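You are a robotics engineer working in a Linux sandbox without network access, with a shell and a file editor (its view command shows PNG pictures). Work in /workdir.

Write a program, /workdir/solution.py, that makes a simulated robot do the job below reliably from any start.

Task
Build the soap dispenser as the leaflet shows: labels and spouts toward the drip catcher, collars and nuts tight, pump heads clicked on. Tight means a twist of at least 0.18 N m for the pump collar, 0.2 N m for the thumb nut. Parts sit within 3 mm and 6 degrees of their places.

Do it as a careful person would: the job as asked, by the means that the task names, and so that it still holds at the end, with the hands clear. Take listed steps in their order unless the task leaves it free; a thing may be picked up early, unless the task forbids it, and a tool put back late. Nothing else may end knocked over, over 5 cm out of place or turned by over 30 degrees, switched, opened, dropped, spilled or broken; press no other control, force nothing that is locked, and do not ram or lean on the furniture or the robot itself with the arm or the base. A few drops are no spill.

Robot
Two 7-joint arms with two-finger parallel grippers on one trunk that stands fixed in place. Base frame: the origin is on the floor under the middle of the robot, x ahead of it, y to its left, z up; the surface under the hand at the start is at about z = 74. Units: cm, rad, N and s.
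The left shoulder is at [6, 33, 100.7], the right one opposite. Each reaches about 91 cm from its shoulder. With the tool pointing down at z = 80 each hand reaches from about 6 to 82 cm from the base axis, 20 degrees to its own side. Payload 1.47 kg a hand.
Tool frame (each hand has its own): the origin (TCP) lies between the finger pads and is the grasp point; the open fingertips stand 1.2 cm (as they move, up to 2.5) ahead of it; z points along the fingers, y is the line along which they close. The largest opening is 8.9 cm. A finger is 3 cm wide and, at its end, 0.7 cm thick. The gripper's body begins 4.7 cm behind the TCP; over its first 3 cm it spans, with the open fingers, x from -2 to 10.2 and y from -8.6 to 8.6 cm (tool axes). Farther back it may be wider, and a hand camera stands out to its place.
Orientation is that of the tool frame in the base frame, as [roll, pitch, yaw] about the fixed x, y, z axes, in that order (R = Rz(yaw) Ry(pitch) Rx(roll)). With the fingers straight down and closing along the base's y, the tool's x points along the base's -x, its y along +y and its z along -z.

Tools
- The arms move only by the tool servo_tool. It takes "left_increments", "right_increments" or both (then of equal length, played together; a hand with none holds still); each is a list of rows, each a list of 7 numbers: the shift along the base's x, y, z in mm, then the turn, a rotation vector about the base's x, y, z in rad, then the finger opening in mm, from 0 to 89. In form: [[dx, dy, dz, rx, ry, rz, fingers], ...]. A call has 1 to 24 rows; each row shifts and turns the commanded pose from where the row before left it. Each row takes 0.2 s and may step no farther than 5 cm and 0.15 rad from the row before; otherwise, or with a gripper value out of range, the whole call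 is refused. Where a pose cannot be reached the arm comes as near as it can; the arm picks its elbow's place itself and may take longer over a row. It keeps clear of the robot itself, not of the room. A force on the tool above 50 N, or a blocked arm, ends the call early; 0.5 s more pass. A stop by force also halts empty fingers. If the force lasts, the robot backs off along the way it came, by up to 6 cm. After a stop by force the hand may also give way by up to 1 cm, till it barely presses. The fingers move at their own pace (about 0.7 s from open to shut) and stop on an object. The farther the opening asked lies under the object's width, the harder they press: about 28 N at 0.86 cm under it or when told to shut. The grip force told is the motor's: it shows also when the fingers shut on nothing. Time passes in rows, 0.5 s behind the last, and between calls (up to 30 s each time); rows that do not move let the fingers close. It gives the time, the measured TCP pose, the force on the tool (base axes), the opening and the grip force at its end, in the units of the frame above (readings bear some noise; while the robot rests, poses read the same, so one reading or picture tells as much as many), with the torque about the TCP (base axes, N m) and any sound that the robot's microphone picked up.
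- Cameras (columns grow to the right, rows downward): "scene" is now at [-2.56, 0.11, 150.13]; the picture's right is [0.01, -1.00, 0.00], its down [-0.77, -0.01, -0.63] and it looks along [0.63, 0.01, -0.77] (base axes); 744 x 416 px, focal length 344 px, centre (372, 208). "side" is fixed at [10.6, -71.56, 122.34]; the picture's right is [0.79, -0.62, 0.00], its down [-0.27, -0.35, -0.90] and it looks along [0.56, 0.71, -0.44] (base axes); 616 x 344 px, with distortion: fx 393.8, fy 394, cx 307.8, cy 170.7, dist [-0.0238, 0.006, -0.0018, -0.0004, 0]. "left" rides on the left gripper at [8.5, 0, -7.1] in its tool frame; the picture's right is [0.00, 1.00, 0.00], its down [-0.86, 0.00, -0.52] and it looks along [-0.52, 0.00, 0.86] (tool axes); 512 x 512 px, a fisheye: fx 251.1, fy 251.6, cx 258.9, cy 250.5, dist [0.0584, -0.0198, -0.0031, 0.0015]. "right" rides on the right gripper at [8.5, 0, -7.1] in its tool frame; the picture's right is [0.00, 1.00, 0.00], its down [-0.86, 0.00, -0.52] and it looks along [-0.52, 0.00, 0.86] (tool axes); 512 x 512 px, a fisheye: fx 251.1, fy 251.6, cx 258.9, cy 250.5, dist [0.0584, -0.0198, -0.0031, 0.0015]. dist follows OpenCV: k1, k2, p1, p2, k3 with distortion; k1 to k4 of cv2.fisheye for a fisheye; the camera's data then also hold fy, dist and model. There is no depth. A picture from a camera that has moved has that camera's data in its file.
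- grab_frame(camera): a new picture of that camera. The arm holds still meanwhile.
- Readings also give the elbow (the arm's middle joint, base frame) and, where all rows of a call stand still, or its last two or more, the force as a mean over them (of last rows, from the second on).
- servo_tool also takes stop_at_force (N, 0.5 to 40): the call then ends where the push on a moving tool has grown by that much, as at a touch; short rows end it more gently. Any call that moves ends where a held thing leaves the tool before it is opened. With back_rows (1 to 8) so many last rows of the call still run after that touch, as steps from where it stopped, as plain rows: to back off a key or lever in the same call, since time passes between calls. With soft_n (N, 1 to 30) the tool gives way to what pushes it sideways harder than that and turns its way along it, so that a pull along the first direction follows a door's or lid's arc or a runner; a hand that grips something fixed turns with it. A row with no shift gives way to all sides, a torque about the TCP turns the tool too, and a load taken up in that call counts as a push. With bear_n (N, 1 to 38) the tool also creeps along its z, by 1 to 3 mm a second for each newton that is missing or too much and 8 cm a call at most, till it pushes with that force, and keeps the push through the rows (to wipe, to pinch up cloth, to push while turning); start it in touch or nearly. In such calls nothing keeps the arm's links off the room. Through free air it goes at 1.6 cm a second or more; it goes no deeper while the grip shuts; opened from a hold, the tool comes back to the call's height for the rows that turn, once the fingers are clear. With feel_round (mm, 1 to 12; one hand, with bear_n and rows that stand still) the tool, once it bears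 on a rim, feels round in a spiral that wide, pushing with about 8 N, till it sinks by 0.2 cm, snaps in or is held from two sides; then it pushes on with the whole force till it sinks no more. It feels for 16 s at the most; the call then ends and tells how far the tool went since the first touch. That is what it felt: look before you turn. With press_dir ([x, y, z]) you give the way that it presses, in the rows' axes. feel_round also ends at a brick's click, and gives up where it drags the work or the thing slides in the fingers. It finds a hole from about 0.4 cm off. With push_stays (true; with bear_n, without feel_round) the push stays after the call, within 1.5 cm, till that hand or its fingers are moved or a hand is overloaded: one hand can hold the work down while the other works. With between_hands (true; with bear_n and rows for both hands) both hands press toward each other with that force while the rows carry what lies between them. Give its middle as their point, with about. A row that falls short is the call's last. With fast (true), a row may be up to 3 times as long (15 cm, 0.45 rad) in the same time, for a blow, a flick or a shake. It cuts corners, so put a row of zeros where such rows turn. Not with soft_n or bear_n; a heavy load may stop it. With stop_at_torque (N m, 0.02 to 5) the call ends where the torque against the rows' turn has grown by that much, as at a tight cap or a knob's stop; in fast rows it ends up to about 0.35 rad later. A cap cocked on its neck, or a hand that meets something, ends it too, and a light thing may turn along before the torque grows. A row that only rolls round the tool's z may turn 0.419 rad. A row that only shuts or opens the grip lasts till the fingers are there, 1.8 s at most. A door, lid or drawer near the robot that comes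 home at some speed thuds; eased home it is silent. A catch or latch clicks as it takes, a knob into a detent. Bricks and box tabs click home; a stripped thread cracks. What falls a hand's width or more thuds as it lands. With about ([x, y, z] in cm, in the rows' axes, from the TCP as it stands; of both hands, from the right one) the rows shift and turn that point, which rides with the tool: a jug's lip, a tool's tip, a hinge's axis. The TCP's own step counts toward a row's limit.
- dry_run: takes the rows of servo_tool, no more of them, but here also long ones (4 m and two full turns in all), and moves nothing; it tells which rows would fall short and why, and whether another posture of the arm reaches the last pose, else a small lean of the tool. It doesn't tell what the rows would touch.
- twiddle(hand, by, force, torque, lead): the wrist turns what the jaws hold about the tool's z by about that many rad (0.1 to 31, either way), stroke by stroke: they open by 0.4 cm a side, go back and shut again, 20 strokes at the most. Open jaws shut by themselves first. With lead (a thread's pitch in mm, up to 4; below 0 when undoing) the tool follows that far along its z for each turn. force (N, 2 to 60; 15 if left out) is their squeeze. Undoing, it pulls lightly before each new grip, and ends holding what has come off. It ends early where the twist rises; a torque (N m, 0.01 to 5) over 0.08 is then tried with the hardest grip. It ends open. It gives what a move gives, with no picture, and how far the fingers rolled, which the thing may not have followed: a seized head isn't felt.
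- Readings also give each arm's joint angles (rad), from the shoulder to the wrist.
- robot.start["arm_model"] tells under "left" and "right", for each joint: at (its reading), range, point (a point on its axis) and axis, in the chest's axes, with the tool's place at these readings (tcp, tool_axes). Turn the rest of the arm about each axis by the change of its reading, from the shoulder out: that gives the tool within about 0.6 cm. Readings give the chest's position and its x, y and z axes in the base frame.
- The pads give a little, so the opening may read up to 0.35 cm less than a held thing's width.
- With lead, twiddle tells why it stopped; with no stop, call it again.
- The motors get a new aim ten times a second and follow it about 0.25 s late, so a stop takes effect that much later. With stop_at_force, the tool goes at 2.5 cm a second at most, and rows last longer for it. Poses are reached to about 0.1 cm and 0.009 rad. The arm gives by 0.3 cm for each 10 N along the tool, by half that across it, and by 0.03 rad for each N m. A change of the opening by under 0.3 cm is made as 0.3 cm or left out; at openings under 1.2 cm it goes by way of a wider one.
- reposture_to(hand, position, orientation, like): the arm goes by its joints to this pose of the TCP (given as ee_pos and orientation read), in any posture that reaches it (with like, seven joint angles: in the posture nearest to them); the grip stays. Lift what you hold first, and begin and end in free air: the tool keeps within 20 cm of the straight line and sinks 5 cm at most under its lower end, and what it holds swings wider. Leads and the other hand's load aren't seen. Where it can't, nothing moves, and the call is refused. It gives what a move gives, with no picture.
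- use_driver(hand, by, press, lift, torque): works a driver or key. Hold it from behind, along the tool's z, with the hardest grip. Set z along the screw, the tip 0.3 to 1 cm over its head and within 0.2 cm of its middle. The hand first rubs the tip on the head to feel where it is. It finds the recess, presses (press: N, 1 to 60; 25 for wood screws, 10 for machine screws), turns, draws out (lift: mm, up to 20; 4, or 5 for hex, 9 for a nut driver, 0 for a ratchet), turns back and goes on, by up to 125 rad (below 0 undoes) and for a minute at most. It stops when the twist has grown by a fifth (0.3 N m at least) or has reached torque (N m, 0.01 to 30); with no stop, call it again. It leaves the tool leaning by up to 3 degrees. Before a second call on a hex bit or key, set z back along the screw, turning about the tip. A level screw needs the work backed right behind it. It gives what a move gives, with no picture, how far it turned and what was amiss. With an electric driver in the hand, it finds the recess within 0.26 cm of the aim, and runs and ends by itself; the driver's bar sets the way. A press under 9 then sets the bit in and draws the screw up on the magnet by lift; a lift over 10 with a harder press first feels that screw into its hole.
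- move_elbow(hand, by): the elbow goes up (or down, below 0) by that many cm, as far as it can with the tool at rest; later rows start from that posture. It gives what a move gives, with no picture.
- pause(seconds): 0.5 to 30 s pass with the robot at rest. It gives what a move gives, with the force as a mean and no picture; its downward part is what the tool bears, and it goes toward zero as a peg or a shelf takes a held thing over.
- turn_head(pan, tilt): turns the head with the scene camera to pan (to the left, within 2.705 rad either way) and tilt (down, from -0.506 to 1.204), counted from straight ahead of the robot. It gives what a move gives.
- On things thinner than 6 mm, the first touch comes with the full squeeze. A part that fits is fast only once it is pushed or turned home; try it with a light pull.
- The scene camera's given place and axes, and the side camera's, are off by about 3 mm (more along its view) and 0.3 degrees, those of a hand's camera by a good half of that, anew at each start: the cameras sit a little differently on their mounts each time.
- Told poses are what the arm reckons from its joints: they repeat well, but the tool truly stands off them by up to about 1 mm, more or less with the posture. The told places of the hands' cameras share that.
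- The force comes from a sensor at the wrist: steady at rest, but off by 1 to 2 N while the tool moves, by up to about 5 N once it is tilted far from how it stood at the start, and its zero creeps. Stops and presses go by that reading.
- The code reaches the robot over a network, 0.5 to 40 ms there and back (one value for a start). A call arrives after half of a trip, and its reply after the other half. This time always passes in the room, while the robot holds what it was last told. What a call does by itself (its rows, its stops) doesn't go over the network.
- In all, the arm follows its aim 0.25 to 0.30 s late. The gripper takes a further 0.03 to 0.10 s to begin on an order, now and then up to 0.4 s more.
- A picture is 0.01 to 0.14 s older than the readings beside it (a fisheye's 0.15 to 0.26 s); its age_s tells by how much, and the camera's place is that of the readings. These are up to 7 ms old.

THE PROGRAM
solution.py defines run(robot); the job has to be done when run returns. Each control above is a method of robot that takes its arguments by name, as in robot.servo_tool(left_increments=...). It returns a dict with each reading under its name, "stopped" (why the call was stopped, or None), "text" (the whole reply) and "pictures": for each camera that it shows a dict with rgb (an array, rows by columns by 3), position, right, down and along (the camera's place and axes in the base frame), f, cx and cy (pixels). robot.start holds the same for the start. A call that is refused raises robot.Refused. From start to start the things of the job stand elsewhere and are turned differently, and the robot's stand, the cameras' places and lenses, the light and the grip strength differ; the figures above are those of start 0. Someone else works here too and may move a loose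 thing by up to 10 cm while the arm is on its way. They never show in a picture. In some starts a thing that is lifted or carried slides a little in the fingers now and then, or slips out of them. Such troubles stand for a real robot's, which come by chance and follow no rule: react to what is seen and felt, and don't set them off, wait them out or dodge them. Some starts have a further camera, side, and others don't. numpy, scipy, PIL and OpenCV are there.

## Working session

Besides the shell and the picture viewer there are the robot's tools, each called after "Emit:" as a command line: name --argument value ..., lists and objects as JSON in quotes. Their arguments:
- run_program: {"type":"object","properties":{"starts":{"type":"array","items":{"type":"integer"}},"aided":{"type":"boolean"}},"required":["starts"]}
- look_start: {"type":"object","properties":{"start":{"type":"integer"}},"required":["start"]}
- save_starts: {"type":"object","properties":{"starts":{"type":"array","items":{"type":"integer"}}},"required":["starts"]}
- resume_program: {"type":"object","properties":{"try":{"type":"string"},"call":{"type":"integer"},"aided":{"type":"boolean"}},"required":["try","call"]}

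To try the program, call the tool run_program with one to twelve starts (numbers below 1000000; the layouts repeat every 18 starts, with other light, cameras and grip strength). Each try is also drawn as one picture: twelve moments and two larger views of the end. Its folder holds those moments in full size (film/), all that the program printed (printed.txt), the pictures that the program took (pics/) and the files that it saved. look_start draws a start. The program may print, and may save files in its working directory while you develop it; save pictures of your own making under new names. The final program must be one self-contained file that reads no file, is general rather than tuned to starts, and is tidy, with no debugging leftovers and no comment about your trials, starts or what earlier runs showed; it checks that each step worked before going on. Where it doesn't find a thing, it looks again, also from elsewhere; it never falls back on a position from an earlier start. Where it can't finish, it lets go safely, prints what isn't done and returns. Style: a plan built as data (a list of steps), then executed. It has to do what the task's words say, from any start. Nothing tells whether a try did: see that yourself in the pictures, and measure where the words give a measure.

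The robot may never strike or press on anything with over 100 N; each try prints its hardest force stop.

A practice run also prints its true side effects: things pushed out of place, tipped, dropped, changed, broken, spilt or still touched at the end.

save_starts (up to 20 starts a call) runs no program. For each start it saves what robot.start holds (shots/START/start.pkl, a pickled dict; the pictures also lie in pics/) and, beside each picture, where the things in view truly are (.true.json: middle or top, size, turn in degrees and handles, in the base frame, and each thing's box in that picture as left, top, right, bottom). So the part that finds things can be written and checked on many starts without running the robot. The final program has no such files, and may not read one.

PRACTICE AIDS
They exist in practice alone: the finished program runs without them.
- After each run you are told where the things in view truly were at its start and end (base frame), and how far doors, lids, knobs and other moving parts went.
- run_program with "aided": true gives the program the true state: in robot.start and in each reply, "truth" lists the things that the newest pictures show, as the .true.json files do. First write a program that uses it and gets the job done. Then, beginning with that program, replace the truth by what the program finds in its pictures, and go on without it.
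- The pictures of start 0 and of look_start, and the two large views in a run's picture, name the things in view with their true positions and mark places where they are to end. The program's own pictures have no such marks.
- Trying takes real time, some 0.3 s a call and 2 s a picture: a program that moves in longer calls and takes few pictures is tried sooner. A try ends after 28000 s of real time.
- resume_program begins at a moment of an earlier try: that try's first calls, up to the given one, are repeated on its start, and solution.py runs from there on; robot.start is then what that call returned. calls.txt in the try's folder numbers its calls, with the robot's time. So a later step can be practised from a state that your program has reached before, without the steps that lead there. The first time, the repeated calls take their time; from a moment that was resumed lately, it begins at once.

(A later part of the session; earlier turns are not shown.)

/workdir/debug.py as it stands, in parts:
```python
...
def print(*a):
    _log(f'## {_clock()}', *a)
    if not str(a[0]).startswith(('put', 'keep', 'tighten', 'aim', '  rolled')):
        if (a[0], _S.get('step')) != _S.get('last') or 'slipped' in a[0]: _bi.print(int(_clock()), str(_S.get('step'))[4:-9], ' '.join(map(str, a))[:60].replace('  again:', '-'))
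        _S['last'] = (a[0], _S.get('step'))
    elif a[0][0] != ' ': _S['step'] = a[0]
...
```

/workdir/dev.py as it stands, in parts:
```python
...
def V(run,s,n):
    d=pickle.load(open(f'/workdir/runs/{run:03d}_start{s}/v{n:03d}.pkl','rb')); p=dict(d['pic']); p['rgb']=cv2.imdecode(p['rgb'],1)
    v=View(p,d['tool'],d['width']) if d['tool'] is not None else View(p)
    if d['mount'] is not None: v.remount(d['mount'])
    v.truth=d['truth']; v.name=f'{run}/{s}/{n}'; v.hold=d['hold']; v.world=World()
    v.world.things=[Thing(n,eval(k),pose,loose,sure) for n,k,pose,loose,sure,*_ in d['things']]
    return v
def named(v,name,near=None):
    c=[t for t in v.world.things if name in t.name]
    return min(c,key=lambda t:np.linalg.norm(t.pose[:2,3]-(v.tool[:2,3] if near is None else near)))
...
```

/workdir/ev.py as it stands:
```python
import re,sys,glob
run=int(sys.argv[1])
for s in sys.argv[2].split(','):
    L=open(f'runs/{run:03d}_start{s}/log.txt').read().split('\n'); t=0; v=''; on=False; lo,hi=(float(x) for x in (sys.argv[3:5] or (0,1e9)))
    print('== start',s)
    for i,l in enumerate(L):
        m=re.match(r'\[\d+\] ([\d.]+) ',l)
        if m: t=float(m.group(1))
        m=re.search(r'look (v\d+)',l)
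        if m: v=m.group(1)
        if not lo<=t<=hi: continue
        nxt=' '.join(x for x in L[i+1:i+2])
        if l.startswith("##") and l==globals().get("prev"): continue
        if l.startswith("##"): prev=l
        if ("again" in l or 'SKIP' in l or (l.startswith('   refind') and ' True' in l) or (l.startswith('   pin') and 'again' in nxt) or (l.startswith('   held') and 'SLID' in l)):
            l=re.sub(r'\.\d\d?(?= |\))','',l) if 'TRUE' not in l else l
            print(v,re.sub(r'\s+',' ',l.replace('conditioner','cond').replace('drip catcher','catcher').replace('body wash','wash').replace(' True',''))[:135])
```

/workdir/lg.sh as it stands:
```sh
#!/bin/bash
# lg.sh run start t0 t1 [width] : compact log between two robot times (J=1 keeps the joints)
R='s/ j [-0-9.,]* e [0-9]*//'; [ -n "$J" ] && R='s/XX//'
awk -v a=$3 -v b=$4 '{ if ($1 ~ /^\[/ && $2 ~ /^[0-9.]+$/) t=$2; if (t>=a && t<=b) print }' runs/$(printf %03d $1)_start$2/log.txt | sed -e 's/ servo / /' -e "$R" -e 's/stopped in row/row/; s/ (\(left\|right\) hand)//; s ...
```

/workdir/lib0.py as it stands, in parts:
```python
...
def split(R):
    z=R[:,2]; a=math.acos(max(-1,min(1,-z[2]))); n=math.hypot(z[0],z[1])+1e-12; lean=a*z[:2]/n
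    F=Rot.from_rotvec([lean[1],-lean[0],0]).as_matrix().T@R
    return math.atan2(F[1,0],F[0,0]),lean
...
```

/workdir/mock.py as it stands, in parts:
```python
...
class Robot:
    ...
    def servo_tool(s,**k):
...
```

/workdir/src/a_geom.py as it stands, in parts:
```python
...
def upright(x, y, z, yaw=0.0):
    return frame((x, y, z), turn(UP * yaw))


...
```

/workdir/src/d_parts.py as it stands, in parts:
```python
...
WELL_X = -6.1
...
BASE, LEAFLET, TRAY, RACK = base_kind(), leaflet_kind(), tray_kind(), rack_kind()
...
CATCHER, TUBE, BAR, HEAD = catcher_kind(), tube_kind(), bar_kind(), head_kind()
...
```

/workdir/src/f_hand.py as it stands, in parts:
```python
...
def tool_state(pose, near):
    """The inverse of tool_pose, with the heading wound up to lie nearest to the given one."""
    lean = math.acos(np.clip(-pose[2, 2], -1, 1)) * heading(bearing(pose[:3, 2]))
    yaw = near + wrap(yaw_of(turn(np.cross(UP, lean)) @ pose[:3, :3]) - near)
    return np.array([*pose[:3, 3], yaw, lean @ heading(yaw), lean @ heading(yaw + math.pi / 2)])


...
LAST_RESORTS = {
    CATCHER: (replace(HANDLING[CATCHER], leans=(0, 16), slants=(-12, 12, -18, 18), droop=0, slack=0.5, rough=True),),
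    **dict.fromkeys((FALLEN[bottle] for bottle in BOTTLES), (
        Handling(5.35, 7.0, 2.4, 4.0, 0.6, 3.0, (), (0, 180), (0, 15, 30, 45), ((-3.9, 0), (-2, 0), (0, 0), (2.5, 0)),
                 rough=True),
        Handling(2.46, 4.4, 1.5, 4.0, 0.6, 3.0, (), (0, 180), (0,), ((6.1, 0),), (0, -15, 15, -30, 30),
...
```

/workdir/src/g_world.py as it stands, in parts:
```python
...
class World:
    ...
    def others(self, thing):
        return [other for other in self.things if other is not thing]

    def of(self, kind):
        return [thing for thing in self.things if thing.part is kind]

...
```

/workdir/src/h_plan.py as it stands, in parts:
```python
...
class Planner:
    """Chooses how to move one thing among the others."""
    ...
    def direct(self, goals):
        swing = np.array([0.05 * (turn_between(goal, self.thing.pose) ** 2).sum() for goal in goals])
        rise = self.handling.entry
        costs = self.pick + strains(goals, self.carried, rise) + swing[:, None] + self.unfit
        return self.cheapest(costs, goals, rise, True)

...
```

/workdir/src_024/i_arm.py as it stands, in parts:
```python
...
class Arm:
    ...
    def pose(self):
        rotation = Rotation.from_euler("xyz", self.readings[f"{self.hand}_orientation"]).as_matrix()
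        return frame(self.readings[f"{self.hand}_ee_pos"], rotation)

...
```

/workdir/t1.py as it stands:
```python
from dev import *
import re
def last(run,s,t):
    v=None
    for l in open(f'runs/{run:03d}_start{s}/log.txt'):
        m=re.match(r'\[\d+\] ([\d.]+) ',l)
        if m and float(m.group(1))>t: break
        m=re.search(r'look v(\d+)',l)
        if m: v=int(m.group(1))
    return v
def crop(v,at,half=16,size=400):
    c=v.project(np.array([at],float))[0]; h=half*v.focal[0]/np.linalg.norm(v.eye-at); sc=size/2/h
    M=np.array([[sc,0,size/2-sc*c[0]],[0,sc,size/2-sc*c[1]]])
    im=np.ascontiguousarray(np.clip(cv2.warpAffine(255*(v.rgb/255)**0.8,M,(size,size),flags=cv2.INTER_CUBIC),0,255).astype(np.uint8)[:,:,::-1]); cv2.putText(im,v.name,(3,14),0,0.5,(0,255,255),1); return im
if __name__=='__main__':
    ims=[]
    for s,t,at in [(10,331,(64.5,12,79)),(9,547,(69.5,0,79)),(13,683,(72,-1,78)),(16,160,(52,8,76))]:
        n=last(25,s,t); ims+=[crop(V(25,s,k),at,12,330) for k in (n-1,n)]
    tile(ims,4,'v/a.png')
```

Emit:
run_program --starts '[0,9,10,13,17,2]' --aided true

```text
start 0: the program ran to its end; ended at 726 s after 312 calls; force stops 0; side effects: none; picture: runs/026_start0/film.png
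truly, at the start (base frame, cm): shampoo bottle middle [80.2, 10.4, 79.5], turned 24.0 degrees; pump tube middle [76.1, -29.1, 81.3], turned 56.0 degrees; conditioner bottle middle [71.3, 22.7, 79.5], turned 49.0 degrees; pump tube middle [73.0, -33.7, 81.3], turned 56.0 degrees; body wash bottle middle [47.8, -1.3, 79.5], turned 4.0 degrees; pump tube middle [69.9, -38.2, 81.3], turned 56.0 degrees; lock bar middle [59.1, 32.4, 74.4], turned -90.0 degrees; drip catcher middle [43.5, 22.2, 74.8], turned -63.0 degrees; pump collar middle [58.3, -21.5, 75.2], turned 92.0 degrees; pump head middle [49.3, -21.9, 75.4], turned -88.0 degrees; pump collar middle [58.6, -27.9, 75.2], turned 92.0 degrees; pump head middle [49.6, -28.3, 75.4], turned -88.0 degrees; pump collar middle [58.8, -34.3, 75.2], turned 92.0 degrees; pump head middle [49.8, -34.7, 75.4], turned -88.0 degrees; thumb nut middle [58.0, -40.0, 75.1], turned 92.0 degrees; thumb nut middle [50.0, -40.4, 75.1], turned 92.0 degrees
truly, at the end (base frame, cm): shampoo bottle middle [70.0, 7.0, 80.7], turned -90.0 degrees; pump tube middle [76.1, -29.1, 81.3], turned 56.0 degrees; conditioner bottle middle [70.0, 0.1, 80.7], turned -90.0 degrees; pump tube middle [73.0, -33.7, 81.3], turned 56.0 degrees; body wash bottle middle [70.0, -6.9, 80.7], turned -90.0 degrees; pump tube middle [69.9, -38.2, 81.3], turned 56.0 degrees; lock bar middle [59.1, 32.4, 74.4], turned -90.0 degrees; drip catcher middle [63.8, -0.1, 76.0], turned -90.0 degrees; pump collar middle [58.3, -21.5, 75.2], turned 92.0 degrees; pump head middle [49.3, -21.9, 75.4], turned -88.0 degrees; pump collar middle [58.6, -27.9, 75.2], turned 92.0 degrees; pump head middle [49.6, -28.3, 75.4], turned -88.0 degrees; pump collar middle [58.8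, -34.3, 75.2], turned 92.0 degrees; pump head middle [49.8, -34.7, 75.4], turned -88.0 degrees; thumb nut middle [58.0, -40.0, 75.1], turned 92.0 degrees; thumb nut middle [50.0, -40.4, 75.1], turned 92.0 degrees
111 the drip catcher   offset -0.8
154 the shampoo bottle - test drop -5
275 the conditioner bottle - test drop -7
464 the body wash bottle - test drop -7
613 the body wash bottle see that the drip catcher is still seated
618 the body wash bottle - the drip catcher has left its seat
726 the body wash bottle The dispenser is built.
cpu 63

start 9: the program ran to its end; ended at 707 s after 300 calls; force stops 0; side effects: none; picture: runs/026_start9/film.png
truly, at the start (base frame, cm): shampoo bottle middle [74.2, 23.0, 79.5], turned -11.0 degrees; pump tube middle [74.3, -19.5, 81.3], turned 83.0 degrees; conditioner bottle middle [79.4, 37.1, 79.5], turned 43.0 degrees; pump tube middle [73.6, -25.0, 81.3], turned 83.0 degrees; body wash bottle middle [52.5, 40.6, 79.5], turned 2.0 degrees; pump tube middle [72.9, -30.5, 81.3], turned 83.0 degrees; lock bar middle [61.7, 35.8, 74.4], turned -92.0 degrees; drip catcher middle [43.9, 11.4, 74.8], turned -166.0 degrees; pump collar middle [62.6, -24.8, 75.2], turned 86.0 degrees; pump head middle [53.6, -24.1, 75.4], turned -94.0 degrees; pump collar middle [62.1, -31.2, 75.2], turned 86.0 degrees; pump head middle [53.1, -30.5, 75.4], turned -94.0 degrees; pump collar middle [61.6, -37.6, 75.2], turned 86.0 degrees; pump head middle [52.6, -36.9, 75.4], turned -94.0 degrees; thumb nut middle [60.2, -43.2, 75.1], turned 86.0 degrees; thumb nut middle [52.2, -42.6, 75.1], turned 86.0 degrees
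truly, at the end (base frame, cm): shampoo bottle middle [70.0, 7.0, 80.7], turned -90.0 degrees; pump tube middle [74.3, -19.5, 81.3], turned 83.0 degrees; conditioner bottle middle [70.0, 0.0, 80.7], turned -90.0 degrees; pump tube middle [73.6, -25.0, 81.3], turned 83.0 degrees; body wash bottle middle [70.0, -7.0, 80.7], turned -90.0 degrees; pump tube middle [72.9, -30.5, 81.3], turned 83.0 degrees; lock bar middle [61.7, 35.8, 74.4], turned -92.0 degrees; drip catcher middle [63.8, 0.1, 76.0], turned -90.0 degrees; pump collar middle [62.6, -24.8, 75.2], turned 86.0 degrees; pump head middle [53.6, -24.1, 75.4], turned -94.0 degrees; pump collar middle [62.1, -31.2, 75.2], turned 86.0 degrees; pump head middle [53.1, -30.5, 75.4], turned -94.0 degrees; pump collar middle [61.6, -37.6, 75.2], turned 86.0 degrees; pump head middle [52.6, -36.9, 75.4], turned -94.0 degrees; thumb nut middle [60.2, -43.2, 75.1], turned 86.0 degrees; thumb nut middle [52.2, -42.6, 75.1], turned 86.0 degrees
118 the drip catcher   offset -0.8
165 the shampoo bottle - test drop -6
346 the conditioner bottle - test drop -10
532 the body wash bottle - test drop -11
631 the body wash bottle see that the drip catcher is still seated
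636 the body wash bottle - the drip catcher has left its seat
706 the body wash bottle The dispenser is built.
cpu 55

start 10: the program ran to its end; ended at 1369 s after 591 calls; force stops 0; side effects: none; picture: runs/026_start10/film.png
truly, at the start (base frame, cm): shampoo bottle middle [83.8, 47.2, 79.5], turned 139.0 degrees; pump tube middle [75.1, -19.0, 81.3], turned 76.0 degrees; conditioner bottle middle [38.5, 24.7, 79.5], turned 170.0 degrees; pump tube middle [73.8, -24.4, 81.3], turned 76.0 degrees; body wash bottle middle [78.8, 36.5, 79.5], turned -134.0 degrees; pump tube middle [72.5, -29.7, 81.3], turned 76.0 degrees; lock bar middle [64.5, 39.6, 74.4], turned -94.0 degrees; drip catcher middle [51.9, 38.6, 74.8], turned -89.0 degrees; pump collar middle [54.6, -17.2, 75.2], turned 107.0 degrees; pump head middle [46.0, -19.9, 75.4], turned -73.0 degrees; pump collar middle [56.5, -23.3, 75.2], turned 107.0 degrees; pump head middle [47.9, -26.0, 75.4], turned -73.0 degrees; pump collar middle [58.4, -29.4, 75.2], turned 107.0 degrees; pump head middle [49.8, -32.1, 75.4], turned -73.0 degrees; thumb nut middle [59.2, -35.2, 75.1], turned 107.0 degrees; thumb nut middle [51.5, -37.6, 75.1], turned 107.0 degrees
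truly, at the end (base frame, cm): shampoo bottle middle [65.0, 12.0, 80.7], turned -90.0 degrees; pump tube middle [75.1, -19.0, 81.3], turned 76.0 degrees; conditioner bottle middle [65.0, 5.0, 80.7], turned -90.0 degrees; pump tube middle [73.8, -24.4, 81.3], turned 76.0 degrees; body wash bottle middle [65.1, -1.9, 80.7], turned -90.0 degrees; pump tube middle [72.5, -29.7, 81.3], turned 76.0 degrees; lock bar middle [64.5, 39.6, 74.4], turned -94.0 degrees; drip catcher middle [58.5, 5.1, 77.1], turned -87.0 degrees; pump collar middle [54.6, -17.2, 75.2], turned 107.0 degrees; pump head middle [46.0, -19.9, 75.4], turned -73.0 degrees; pump collar middle [56.5, -23.3, 75.2], turned 107.0 degrees; pump head middle [47.9, -26.0, 75.4], turned -73.0 degrees; pump collar middle [58.4, -29.4, 75.2], turned 107.0 degrees; pump head middle [49.8, -32.1, 75.4], turned -73.0 degrees; thumb nut middle [59.2, -35.2, 75.1], turned 107.0 degrees; thumb nut middle [51.5, -37.6, 75.1], turned 107.0 degrees
116 the drip catcher   offset 0.8
170 the shampoo bottle - test drop -8
306 the conditioner bottle - it slipped out of the fingers
400 the conditioner bottle - test drop -5
518 the body wash bottle - test drop -9
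581 the body wash bottle see that the drip catcher is still seated
587 the body wash bottle - the drip catcher has left its seat
614 the body wash bottle - no hand gets at the drip catcher
706 the body wash bottle - the drip catcher isn't to be seen
813 the body wash bottle - no hand gets at the drip catcher
905 the body wash bottle - the drip catcher isn't to be seen
920 the body wash bottle - no hand gets at the drip catcher
1013 the body wash bottle - the drip catcher isn't to be seen
1028 the body wash bottle - no hand gets at the drip catcher
1120 the body wash bottle - the drip catcher isn't to be seen
1298 the body wash bottle - no hand gets at the drip catcher
1360 the body wash bottle Stopped: no hand gets at the drip catcher
1369 the body wash bottle Not done: see that the drip catcher is still seated
cpu 174

start 13: the program ran to its end; ended at 1110 s after 515 calls; force stops 0; side effects: none; picture: runs/026_start13/film.png
truly, at the start (base frame, cm): shampoo bottle middle [46.4, 35.7, 79.5], turned 32.0 degrees; pump tube middle [78.3, -13.7, 81.3], turned 86.0 degrees; conditioner bottle middle [77.4, 36.3, 79.5], turned -85.0 degrees; pump tube middle [77.9, -19.2, 81.3], turned 86.0 degrees; body wash bottle middle [72.4, 26.2, 79.5], turned -100.0 degrees; pump tube middle [77.6, -24.7, 81.3], turned 86.0 degrees; lock bar middle [63.6, 36.2, 74.4], turned -92.0 degrees; drip catcher middle [44.8, 23.3, 74.8], turned -180.0 degrees; pump collar middle [63.0, -23.0, 75.2], turned 80.0 degrees; pump head middle [54.1, -21.5, 75.4], turned -100.0 degrees; pump collar middle [61.9, -29.3, 75.2], turned 80.0 degrees; pump head middle [53.0, -27.8, 75.4], turned -100.0 degrees; pump collar middle [60.8, -35.7, 75.2], turned 80.0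 degrees; pump head middle [51.9, -34.1, 75.4], turned -100.0 degrees; thumb nut middle [58.9, -41.1, 75.1], turned 80.0 degrees; thumb nut middle [51.0, -39.7, 75.1], turned 80.0 degrees
truly, at the end (base frame, cm): shampoo bottle middle [65.0, 12.0, 80.7], turned -90.0 degrees; pump tube middle [78.3, -13.7, 81.3], turned 86.0 degrees; conditioner bottle middle [65.0, 5.0, 80.7], turned -90.0 degrees; pump tube middle [77.9, -19.2, 81.3], turned 86.0 degrees; body wash bottle middle [65.0, -2.0, 80.7], turned -89.0 degrees; pump tube middle [77.6, -24.7, 81.3], turned 86.0 degrees; lock bar middle [63.6, 36.2, 74.4], turned -92.0 degrees; drip catcher middle [58.8, 5.1, 76.0], turned 90.0 degrees; pump collar middle [63.0, -23.0, 75.2], turned 80.0 degrees; pump head middle [54.1, -21.5, 75.4], turned -100.0 degrees; pump collar middle [61.9, -29.3, 75.2], turned 80.0 degrees; pump head middle [53.0, -27.8, 75.4], turned -100.0 degrees; pump collar middle [60.8, -35.7, 75.2], turned 80.0 degrees; pump head middle [51.9, -34.1, 75.4], turned -100.0 degrees; thumb nut middle [58.9, -41.1, 75.1], turned 80.0 degrees; thumb nut middle [51.0, -39.7, 75.1], turned 80.0 degrees
108 the drip catcher   offset -0.8
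151 the shampoo bottle - test drop -9
230 the shampoo bottle - it slipped out of the fingers
281 the shampoo bottle - the arm fell short
456 the shampoo bottle - the shampoo doesn't go down to its seat
538 the conditioner bottle - test drop -6
649 the body wash bottle - test drop -9
736 the body wash bottle - the arm fell short
907 the body wash bottle - it slipped out of the fingers
1011 the body wash bottle see that the drip catcher is still seated
1016 the body wash bottle - the drip catcher has left its seat
1110 the body wash bottle The dispenser is built.
cpu 84

start 17: the program ran to its end; ended at 967 s after 372 calls; force stops 0; side effects: none; picture: runs/026_start17/film.png
truly, at the start (base frame, cm): shampoo bottle middle [53.1, 40.6, 79.5], turned 148.0 degrees; pump tube middle [67.6, -30.1, 81.3], turned 88.0 degrees; conditioner bottle middle [78.9, 11.7, 79.5], turned 54.0 degrees; pump tube middle [67.5, -35.6, 81.3], turned 88.0 degrees; body wash bottle middle [87.0, 25.6, 79.5], turned -125.0 degrees; pump tube middle [67.3, -41.1, 81.3], turned 88.0 degrees; lock bar middle [65.6, 31.0, 74.4], turned -72.0 degrees; drip catcher middle [46.0, 7.5, 74.8], turned 98.0 degrees; pump collar middle [53.9, -20.6, 75.2], turned 95.0 degrees; pump head middle [44.9, -21.4, 75.4], turned -85.0 degrees; pump collar middle [54.5, -26.9, 75.2], turned 95.0 degrees; pump head middle [45.5, -27.7, 75.4], turned -85.0 degrees; pump collar middle [55.0, -33.3, 75.2], turned 95.0 degrees; pump head middle [46.1, -34.1, 75.4], turned -85.0 degrees; thumb nut middle [54.6, -39.1, 75.1], turned 95.0 degrees; thumb nut middle [46.6, -39.8, 75.1], turned 95.0 degrees
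truly, at the end (base frame, cm): shampoo bottle middle [70.0, 7.0, 80.7], turned -90.0 degrees; pump tube middle [67.6, -30.1, 81.3], turned 88.0 degrees; conditioner bottle middle [70.1, 0.1, 80.7], turned -90.0 degrees; pump tube middle [67.5, -35.6, 81.3], turned 88.0 degrees; body wash bottle middle [70.0, -7.0, 80.7], turned -90.0 degrees; pump tube middle [67.3, -41.1, 81.3], turned 88.0 degrees; lock bar middle [65.6, 31.0, 74.4], turned -72.0 degrees; drip catcher middle [64.8, 0.0, 76.4], turned 90.0 degrees; pump collar middle [53.9, -20.6, 75.2], turned 95.0 degrees; pump head middle [44.9, -21.4, 75.4], turned -85.0 degrees; pump collar middle [54.5, -26.9, 75.2], turned 95.0 degrees; pump head middle [45.5, -27.7, 75.4], turned -85.0 degrees; pump collar middle [55.0, -33.3, 75.2], turned 95.0 degrees; pump head middle [46.1, -34.1, 75.4], turned -85.0 degrees; thumb nut middle [54.6, -39.1, 75.1], turned 95.0 degrees; thumb nut middle [46.6, -39.8, 75.1], turned 95.0 degrees
118 the drip catcher   offset 0.8
170 the shampoo bottle - test drop -7
306 the conditioner bottle - test drop -9
449 the body wash bottle - test drop -7
558 the body wash bottle see that the drip catcher is still seated
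564 the body wash bottle - the drip catcher has left its seat
585 the body wash bottle - no hand gets at the drip catcher
957 the body wash bottle Stopped: no hand gets at the drip catcher
967 the body wash bottle Not done: see that the drip catcher is still seated
cpu 130

start 2: the program ran to its end; ended at 920 s after 359 calls; force stops 0; side effects: none; picture: runs/026_start2/film.png
truly, at the start (base frame, cm): shampoo bottle middle [77.8, 27.5, 79.5], turned -18.0 degrees; pump tube middle [71.5, -21.3, 81.3], turned 76.0 degrees; conditioner bottle middle [75.0, 3.8, 79.5], turned 68.0 degrees; pump tube middle [70.2, -26.6, 81.3], turned 76.0 degrees; body wash bottle middle [41.7, 25.5, 79.5], turned -58.0 degrees; pump tube middle [68.9, -32.0, 81.3], turned 76.0 degrees; lock bar middle [58.2, 30.2, 74.4], turned -59.0 degrees; drip catcher middle [43.8, 3.5, 74.8], turned -79.0 degrees; pump collar middle [57.3, -23.4, 75.2], turned 79.0 degrees; pump head middle [48.5, -21.6, 75.4], turned -101.0 degrees; pump collar middle [56.1, -29.6, 75.2], turned 79.0 degrees; pump head middle [47.3, -27.9, 75.4], turned -101.0 degrees; pump collar middle [54.9, -35.9, 75.2], turned 79.0 degrees; pump head middle [46.0, -34.2, 75.4], turned -101.0 degrees; thumb nut middle [52.8, -41.3, 75.1], turned 79.0 degrees; thumb nut middle [45.0, -39.8, 75.1], turned 79.0 degrees
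truly, at the end (base frame, cm): shampoo bottle middle [64.9, 7.1, 80.7], turned -90.0 degrees; pump tube middle [71.5, -21.3, 81.3], turned 76.0 degrees; conditioner bottle middle [65.0, 0.1, 80.7], turned -90.0 degrees; pump tube middle [70.2, -26.6, 81.3], turned 76.0 degrees; body wash bottle middle [65.0, -7.0, 80.7], turned -90.0 degrees; pump tube middle [68.9, -32.0, 81.3], turned 76.0 degrees; lock bar middle [58.2, 30.2, 74.4], turned -59.0 degrees; drip catcher middle [59.5, 0.1, 76.3], turned -90.0 degrees; pump collar middle [57.3, -23.4, 75.2], turned 79.0 degrees; pump head middle [48.5, -21.6, 75.4], turned -101.0 degrees; pump collar middle [56.1, -29.6, 75.2], turned 79.0 degrees; pump head middle [47.3, -27.9, 75.4], turned -101.0 degrees; pump collar middle [54.9, -35.9, 75.2], turned 79.0 degrees; pump head middle [46.0, -34.2, 75.4], turned -101.0 degrees; thumb nut middle [52.8, -41.3, 75.1], turned 79.0 degrees; thumb nut middle [45.0, -39.8, 75.1], turned 79.0 degrees
111 the drip catcher   offset 0.8
152 the shampoo bottle - test drop -5
269 the conditioner bottle - test drop -5
403 the body wash bottle - test drop -10
511 the body wash bottle see that the drip catcher is still seated
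523 the body wash bottle - the drip catcher has left its seat
537 the body wash bottle - no hand gets at the drip catcher
910 the body wash bottle Stopped: no hand gets at the drip catcher
920 the body wash bottle Not done: see that the drip catcher is still seated
cpu 134
```

```bash
cd /workdir; python ev.py 26 13 150 1000 | cut -c1-130; grep -n "plan \|again" runs/026_start13/log.txt | sed -n 5,20p | cut -c1-120; cat > t5.py <<'E'
from dev import *
from t1 import last
for s,t in ((17,590),(2,540),(10,620)):
    v=V(26,s,last(26,s,t)+1); w=v.world; th=named(v,'catcher'); base=w.of(BASE)[0]
    for sl in ((-12,12,-18,18),(-24,24,-30,30)):
        P=Planner(th,w.others(th),handling=replace(LAST_RESORTS[CATCHER][0],slants=sl))
        l=P.direct(np.array([base.pose@upright(WELL_X,0,1.2,a) for a in (0,math.pi)])); print(s,th.pose[:3,3],round(th.pose[2,2],3),l and (round(l.cost,1),np.degrees(tool_state(th.pose@l.grasp,0)[3:]).round()))
E
python t5.py 2>&1 | tail -6 | cut -c1-200
```

```text
== start 13
v021 ## 151 again: test drop -9
v024  refind shampoo FALLEN 6s (62.85,11.96,77.15 y0.4 t14.9) TRUE [64.5, 12.0] z[75.4, 83.4] y0.0 t105
v030 ## 230 again: it slipped out of the fingers
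v033  refind shampoo FALLEN 2s (37.98,1.29,74.00 y-73.9 t0.0) TRUE [38.3, 0.4] z[74.0, 79.4] y-74.0 t90
v036 ## 281 again: the arm fell short
v049 ## 456 again: the shampoo doesn't go down to its seat
v060 ## 538 again: test drop -6
v063  refind cond 6s (64.82,5.01,75.18 y89.8 t0.3) TRUE [64.9, 5.0] z[75.2, 86.2] y0.0 t0
v078 ## 649 again: test drop -9
v081  refind wash FALLEN 6s (69.93,-2.11,76.30 y-0.8 t29.2) TRUE [72.1, -2.1] z[73.1, 83.2] y0.0 t119
v087 ## 736 again: the arm fell short
v088  held wash SLID (42.57,-10.37,80.63 y30.2 t0.2) TRUE [43.0, -10.1] z[80.5, 86.2] y30.0 t89
v099 ## 853 again: the arm fell short
v099 ## 858 again: the arm fell short
v099 ## 864 again: the arm fell short
v099 ## 868 again: the arm fell short
v099 ## 871 again: the arm fell short
v099 ## 875 again: the arm fell short
v099 ## 878 again: the arm fell short
v099 ## 881 again: the arm fell short
v102 ## 907 again: it slipped out of the fingers
v105  refind wash 6s (65.10,-1.93,75.22 y178.1 t0.5) TRUE [65.0, -1.9] z[75.2, 86.2] y0.0 t0
101:## 151.0   again: test drop -9
110:   plan shampoo 1.6s 2.6 l False (40.00,13.00,74.00 y-60.0 t0.0) [  0. -15.  -1.] -60
132:   plan shampoo 0.7s 4.9 r False (33.66,-4.31,78.66 y-120.0 t90.0) [120.  35.   0.] 60
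149:## 230.7   again: it slipped out of the fingers
162:   plan shampoo 0.7s 5.3 r False (33.66,-4.31,78.66 y-120.0 t90.0) [106.  35.   0.] 60
179:## 281.5   again: the arm fell short
194:   plan shampoo 0.7s 6.3 r False (33.66,-4.31,78.66 y-120.0 t90.0) [106.  35.  -0.] 60
230:   plan shampoo 0.0s 0.4 l True (65.00,12.03,75.20 y-0.1 t0.0) [-110.   -0.    0.] 10
310:## 456.4   again: the shampoo doesn't go down to its seat
325:   plan shampoo 0.0s 0.4 l True (65.00,12.03,75.20 y-0.1 t0.0) [-134.   -0.    0.] -20
357:   plan conditioner 0.0s 0.1 l True (65.00,5.03,75.20 y-0.1 t0.0) [-25.   8.   0.] -30
374:## 538.9   again: test drop -6
387:   plan conditioner 1.2s 2.5 l False (45.00,3.00,74.00 y0.0 t0.0) [-60.  -0.  -0.] -60
413:   plan conditioner 0.0s 0.0 l True (65.00,5.03,75.20 y-0.1 t0.0) [-50.   0.   0.] -50
445:   plan body wash 0.0s 0.0 l True (64.99,-1.97,75.20 y-0.1 t0.0) [-50.   0.   0.] -40
462:## 649.5   again: test drop -9
17 [64.752  0.027 75.577] 0.991 None
17 [64.752  0.027 75.577] 0.991 None
2 [59.507  0.031 75.57 ] 0.984 None
2 [59.507  0.031 75.57 ] 0.984 None
10 [ 48.311 -17.116  73.602] 1.0 None
10 [ 48.311 -17.116  73.602] 1.0 None
```

```bash
cd /workdir; f(){ grep -v "look v\|^   base" | cut -c1-${1:-175}; }; sed -n '143,149p;174,181p' runs/026_start13/log.txt | f 200; echo; J=1 ./lg.sh 26 13 832 866 200 | f 200 | tail -9
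```

```text
   pin shampoo True m0.90 s0.71 (40.02,13.18,74.00 y-60.3 t0.0) TRUE [40.4, 12.3] z[74.0, 79.4] y-60.0 t90
[92] 225.0 r servo n3  p 40.77,11.91,78.21 a 119.7,35,0 F -1.1,0.6,0.2 w 5.41 j 0.8,0.6,-0.1,1.9,1,0.8,-2.1 e 123
   pin shampoo True m0.87 s0.54 (40.07,13.20,74.00 y-60.3 t0.0) TRUE [40.5, 12.4] z[74.0, 79.4] y-60.0 t90
[94] 227.4 r servo n9  p 40.76,11.92,85.19 a 119.4,35.1,0.2 F -1.3,0.4,-3.2 w 5.41 j 0.8,0.4,-0.1,1.9,0.9,0.9,-2 e 125
[95] 230.7 r servo n24  p 36.65,2.35,85.19 a 81.9,-21.7,-0.1 F -0.3,0.4,0 w 0.0 j 1.3,0.4,-0.4,1.9,-0,1.2,-0.5 e 126 stopped in row 14 (right hand): the held thing left the tool
## 230.7   again: it slipped out of the fingers
   pin shampoo True m0.85 s0.54 (38.13,1.37,74.00 y-74.1 t0.0) TRUE [38.3, 0.4] z[74.0, 79.4] y-74.0 t90
[115] 275.5 r servo n9  p 38.43,-0.08,85.16 a 105.8,35,-0 F -1,0.5,-3.1 w 5.41 j 2.3,-0.6,-1.7,2.5,0,0.4,-1.4 e 125
[116] 279.4 r servo n24  p 35.18,-2.77,85.08 a 69.4,-35.8,0.1 F -0.5,0.6,-2.4 w 5.41 j 3.1,-1.3,-1.6,1.7,-1,2.1,0.4 e 109 right hand out of reach, approached as far as the arm can: row 17 (row 17: joi
[117] 280.6 r servo n24  p 35.23,-2.93,91.84 a 68.9,-35.6,0.2 F -0.6,0.8,-2.2 w 5.41 j 3.1,-1.1,-1.6,1.6,-0.9,2.1,0.4 e 113 right hand out of reach, approached as far as the arm can: row 3 (row 3: joi
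[118] 281.5 r servo n13  p 35.34,-3.07,91.81 a 68.3,-36.1,-0.1 F -0.6,0.6,-2.4 w 5.41 j 3.1,-1.1,-1.6,1.6,-0.9,2.2,0.4 e 113 right hand out of reach, approached as far as the arm can: row 2 (row 2: jo
## 281.5   again: the arm fell short
[119] 282.4 r servo n2 stop=8 p 35.32,-3.06,92.26 a 68.3,-35.9,-0.1 F -0.7,0.8,-2.7 w 5.41 j 3.1,-1.1,-1.6,1.6,-0.9,2.1,0.4 e 114
[120] 287.8 r servo n24  p 39.37,-2.95,85.14 a 106,35.4,-0.3 F -1.1,0.4,-3 w 5.41 j 2.1,-1.7,-1.5,2.4,-1.3,1.1,-0.5 e 98

858.8 r n14  p 65.12,-2.31,94.44 a 24.3,0.1,0.3 F -1.1,0.5,0.2 w 4.42 j 3.1,-1.2,-1.6,0.9,-1.2,1.7,0.5 e 111 right hand out of reach, approached as far as the arm can: row 5 (row 5: joint 1 at its end
## 858.8   again: the arm fell short
   plan body wash 1.2s 2.5 r False (45.00,-2.00,74.00 y0.0 t0.0) [80.  0. -0.] 80
860.7 r n22  p 65,-2.41,94.94 a 24.3,0.1,0.3 F -1.2,0.4,0.4 w 4.42 j 3.1,-1.2,-1.6,0.9,-1.2,1.7,0.5 e 111 right hand out of reach, approached as far as the arm can: row 1 (row 1: joint 1 at its end (1
862.1 r n15  p 65.15,-2.48,94.86 a 41.2,0.7,0.4 F -0.9,0.6,0.3 w 4.42 j 3.1,-1.2,-1.6,1,-1.2,1.7,0.2 e 111 right hand out of reach, approached as far as the arm can: row 4 (row 4: joint 1 at its end (
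862.8 r n22  p 65.07,-2.5,95.36 a 41.2,0.6,0.4 F -1.1,0.4,0.4 w 4.42 j 3.1,-1.2,-1.6,1,-1.2,1.7,0.2 e 111 right hand out of reach, approached as far as the arm can: row 1 (row 1: joint 1 at its end (1
864.2 r n13  p 65.16,-2.6,95.34 a 58.6,0.7,0.4 F -0.8,0.8,0.6 w 4.42 j 3.1,-1.2,-1.7,0.9,-1.2,1.7,-0.1 e 112 right hand out of reach, approached as far as the arm can: row 4 (row 4: joint 1 at its end
## 864.2   again: the arm fell short
   plan body wash 1.2s 2.5 l False (45.00,-2.00,74.00 y0.0 t0.0) [-50.   8.   0.] -50
```

```bash
cd /workdir; grep -n "^11[5-9]\b\|^ *11[5-9]\b" runs/026_start13/calls.txt | cut -c1-100 | head -5; cat > solution.py <<'E'
def run(robot):
    def show(r): print(r["clock"], r["right_joint angles"], r["right_elbow"], r["right_ee_pos"], r["right_orientation"], r["stopped"], [l[:160] for l in r["text"].split("\n") if not l.startswith(("left", "right_", "chest", "head", "clock"))])
    show(robot.start | {"stopped": None, "text": ""})
    for _ in range(3):
        show(robot.move_elbow(hand="right", by=30))
E
```

```text
115:115 275.5 s servo_tool
116:116 279.4 s servo_tool
117:117 280.6 s servo_tool
118:118 281.5 s servo_tool
119:119 282.4 s servo_tool
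```

Emit:
resume_program --try "026_start13" --call 118

```text
start 13: the program ran to its end; ended at 284 s after 3 calls; force stops 0; side effects: dp bottle0 is still touched; picture: runs/027_start13/film.png
truly, at the start (base frame, cm): shampoo bottle middle [46.4, 35.7, 79.5], turned 32.0 degrees; pump tube middle [78.3, -13.7, 81.3], turned 86.0 degrees; conditioner bottle middle [77.4, 36.3, 79.5], turned -85.0 degrees; pump tube middle [77.9, -19.2, 81.3], turned 86.0 degrees; body wash bottle middle [72.4, 26.2, 79.5], turned -100.0 degrees; pump tube middle [77.6, -24.7, 81.3], turned 86.0 degrees; lock bar middle [63.6, 36.2, 74.4], turned -92.0 degrees; drip catcher middle [44.8, 23.3, 74.8], turned -180.0 degrees; pump collar middle [63.0, -23.0, 75.2], turned 80.0 degrees; pump head middle [54.1, -21.5, 75.4], turned -100.0 degrees; pump collar middle [61.9, -29.3, 75.2], turned 80.0 degrees; pump head middle [53.0, -27.8, 75.4], turned -100.0 degrees; pump collar middle [60.8, -35.7, 75.2], turned 80.0 degrees; pump head middle [51.9, -34.1, 75.4], turned -100.0 degrees; thumb nut middle [58.9, -41.1, 75.1], turned 80.0 degrees; thumb nut middle [51.0, -39.7, 75.1], turned 80.0 degrees
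truly, at the end (base frame, cm): shampoo bottle middle [34.9, -4.2, 90.8], turned 158.0 degrees; pump tube middle [78.3, -13.7, 81.3], turned 86.0 degrees; conditioner bottle middle [77.4, 36.3, 79.5], turned -85.0 degrees; pump tube middle [77.9, -19.2, 81.3], turned 86.0 degrees; body wash bottle middle [72.4, 26.2, 79.5], turned -100.0 degrees; pump tube middle [77.6, -24.7, 81.3], turned 86.0 degrees; lock bar middle [63.6, 36.2, 74.4], turned -92.0 degrees; drip catcher middle [54.5, 4.7, 75.6], turned 90.0 degrees; pump collar middle [63.0, -23.0, 75.2], turned 80.0 degrees; pump head middle [54.1, -21.5, 75.4], turned -100.0 degrees; pump collar middle [61.9, -29.3, 75.2], turned 80.0 degrees; pump head middle [53.0, -27.8, 75.4], turned -100.0 degrees; pump collar middle [60.8, -35.7, 75.2], turned 80.0 degrees; pump head middle [51.9, -34.1, 75.4], turned -100.0 degrees; thumb nut middle [58.9, -41.1, 75.1], turned 80.0 degrees; thumb nut middle [51.0, -39.7, 75.1], turned 80.0 degrees
281.5 [3.065, -1.138, -1.566, 1.607, -0.906, 2.15, 0.405] [32.91, -29.8, 113.0] [35.37, -3.06, 91.79] [3.14, 0.63, 1.192] None ['']
282.4 [3.063, -1.056, -1.634, 1.621, -0.85, 2.089, 0.36] [32.0, -29.8, 114.81] [35.35, -3.08, 91.78] [3.14, 0.63, 1.192] None ['right hand out of reach, approached as far as the arm can: row 1']
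283.2 [3.063, -1.056, -1.634, 1.62, -0.852, 2.089, 0.36] [32.0, -29.8, 114.81] [35.35, -3.07, 91.78] [3.14, 0.63, 1.192] None ['right hand out of reach, approached as far as the arm can: row 1']
284.1 [3.063, -1.056, -1.634, 1.62, -0.852, 2.089, 0.36] [32.0, -29.8, 114.81] [35.36, -3.07, 91.78] [3.14, 0.63, 1.192] None ['right hand out of reach, approached as far as the arm can: row 1']
```

```bash
cd /workdir; grep " 858.8 " runs/026_start13/calls.txt; cat > solution.py <<'E'
def run(robot):
    def show(r): print(r["clock"], [round(j,1) for j in r["right_joint angles"]], r["right_elbow"], r["right_ee_pos"], [l[:110] for l in r["text"].split("\n") if not l.startswith(("left", "right_", "chest", "head", "clock"))])
    def dry(name, rows): print(name, robot.dry_run(right_increments=rows)["text"][:150])
    for name, row in dict(up=[0,0,10], out=[0,-10,0], back=[-10,0,0], ahead=[10,0,0], inward=[0,10,0], upout=[0,-10,10], upback=[-10,0,10]).items():
        dry(name, [row + [0,0,0,44]] * 10)
    show(robot.move_elbow(hand="right", by=-8))
    show(robot.servo_tool(right_increments=[[0,0,20,0,0,0,44]] * 6))
    show(robot.servo_tool(right_increments=[[-15,-25,0,0,0,0,44]] * 12))
    show(robot.servo_tool(right_increments=[[0,0,20,0,0,0,44]] * 4))
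E
```

```text
391 858.8 s servo_tool
```

```bash
cd /workdir && cat solution.py && wc -l src/* && cat build.sh
```

```text
def run(robot):
    def show(r): print(r["clock"], [round(j,1) for j in r["right_joint angles"]], r["right_elbow"], r["right_ee_pos"], [l[:110] for l in r["text"].split("\n") if not l.startswith(("left", "right_", "chest", "head", "clock"))])
    def dry(name, rows): print(name, robot.dry_run(right_increments=rows)["text"][:150])
    for name, row in dict(up=[0,0,10], out=[0,-10,0], back=[-10,0,0], ahead=[10,0,0], inward=[0,10,0], upout=[0,-10,10], upback=[-10,0,10]).items():
        dry(name, [row + [0,0,0,44]] * 10)
    show(robot.move_elbow(hand="right", by=-8))
    show(robot.servo_tool(right_increments=[[0,0,20,0,0,0,44]] * 6))
    show(robot.servo_tool(right_increments=[[-15,-25,0,0,0,0,44]] * 12))
    show(robot.servo_tool(right_increments=[[0,0,20,0,0,0,44]] * 4))
   84 src/a_geom.py
  178 src/b_shape.py
  192 src/c_view.py
  160 src/d_parts.py
  164 src/e_find.py
  178 src/f_hand.py
  214 src/g_world.py
  161 src/h_plan.py
  145 src/i_arm.py
  516 src/j_job.py
   52 src/k_main.py
 2044 total
#!/bin/bash
cd /workdir; cat src/[a-k]_*.py > solution.py; [ "$1" = d ] && cat debug.py >> solution.py; [ -n "$2" ] && cat $2 >> solution.py; python -c "import ast;ast.parse(open('solution.py').read())" && wc -l solution.py
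```

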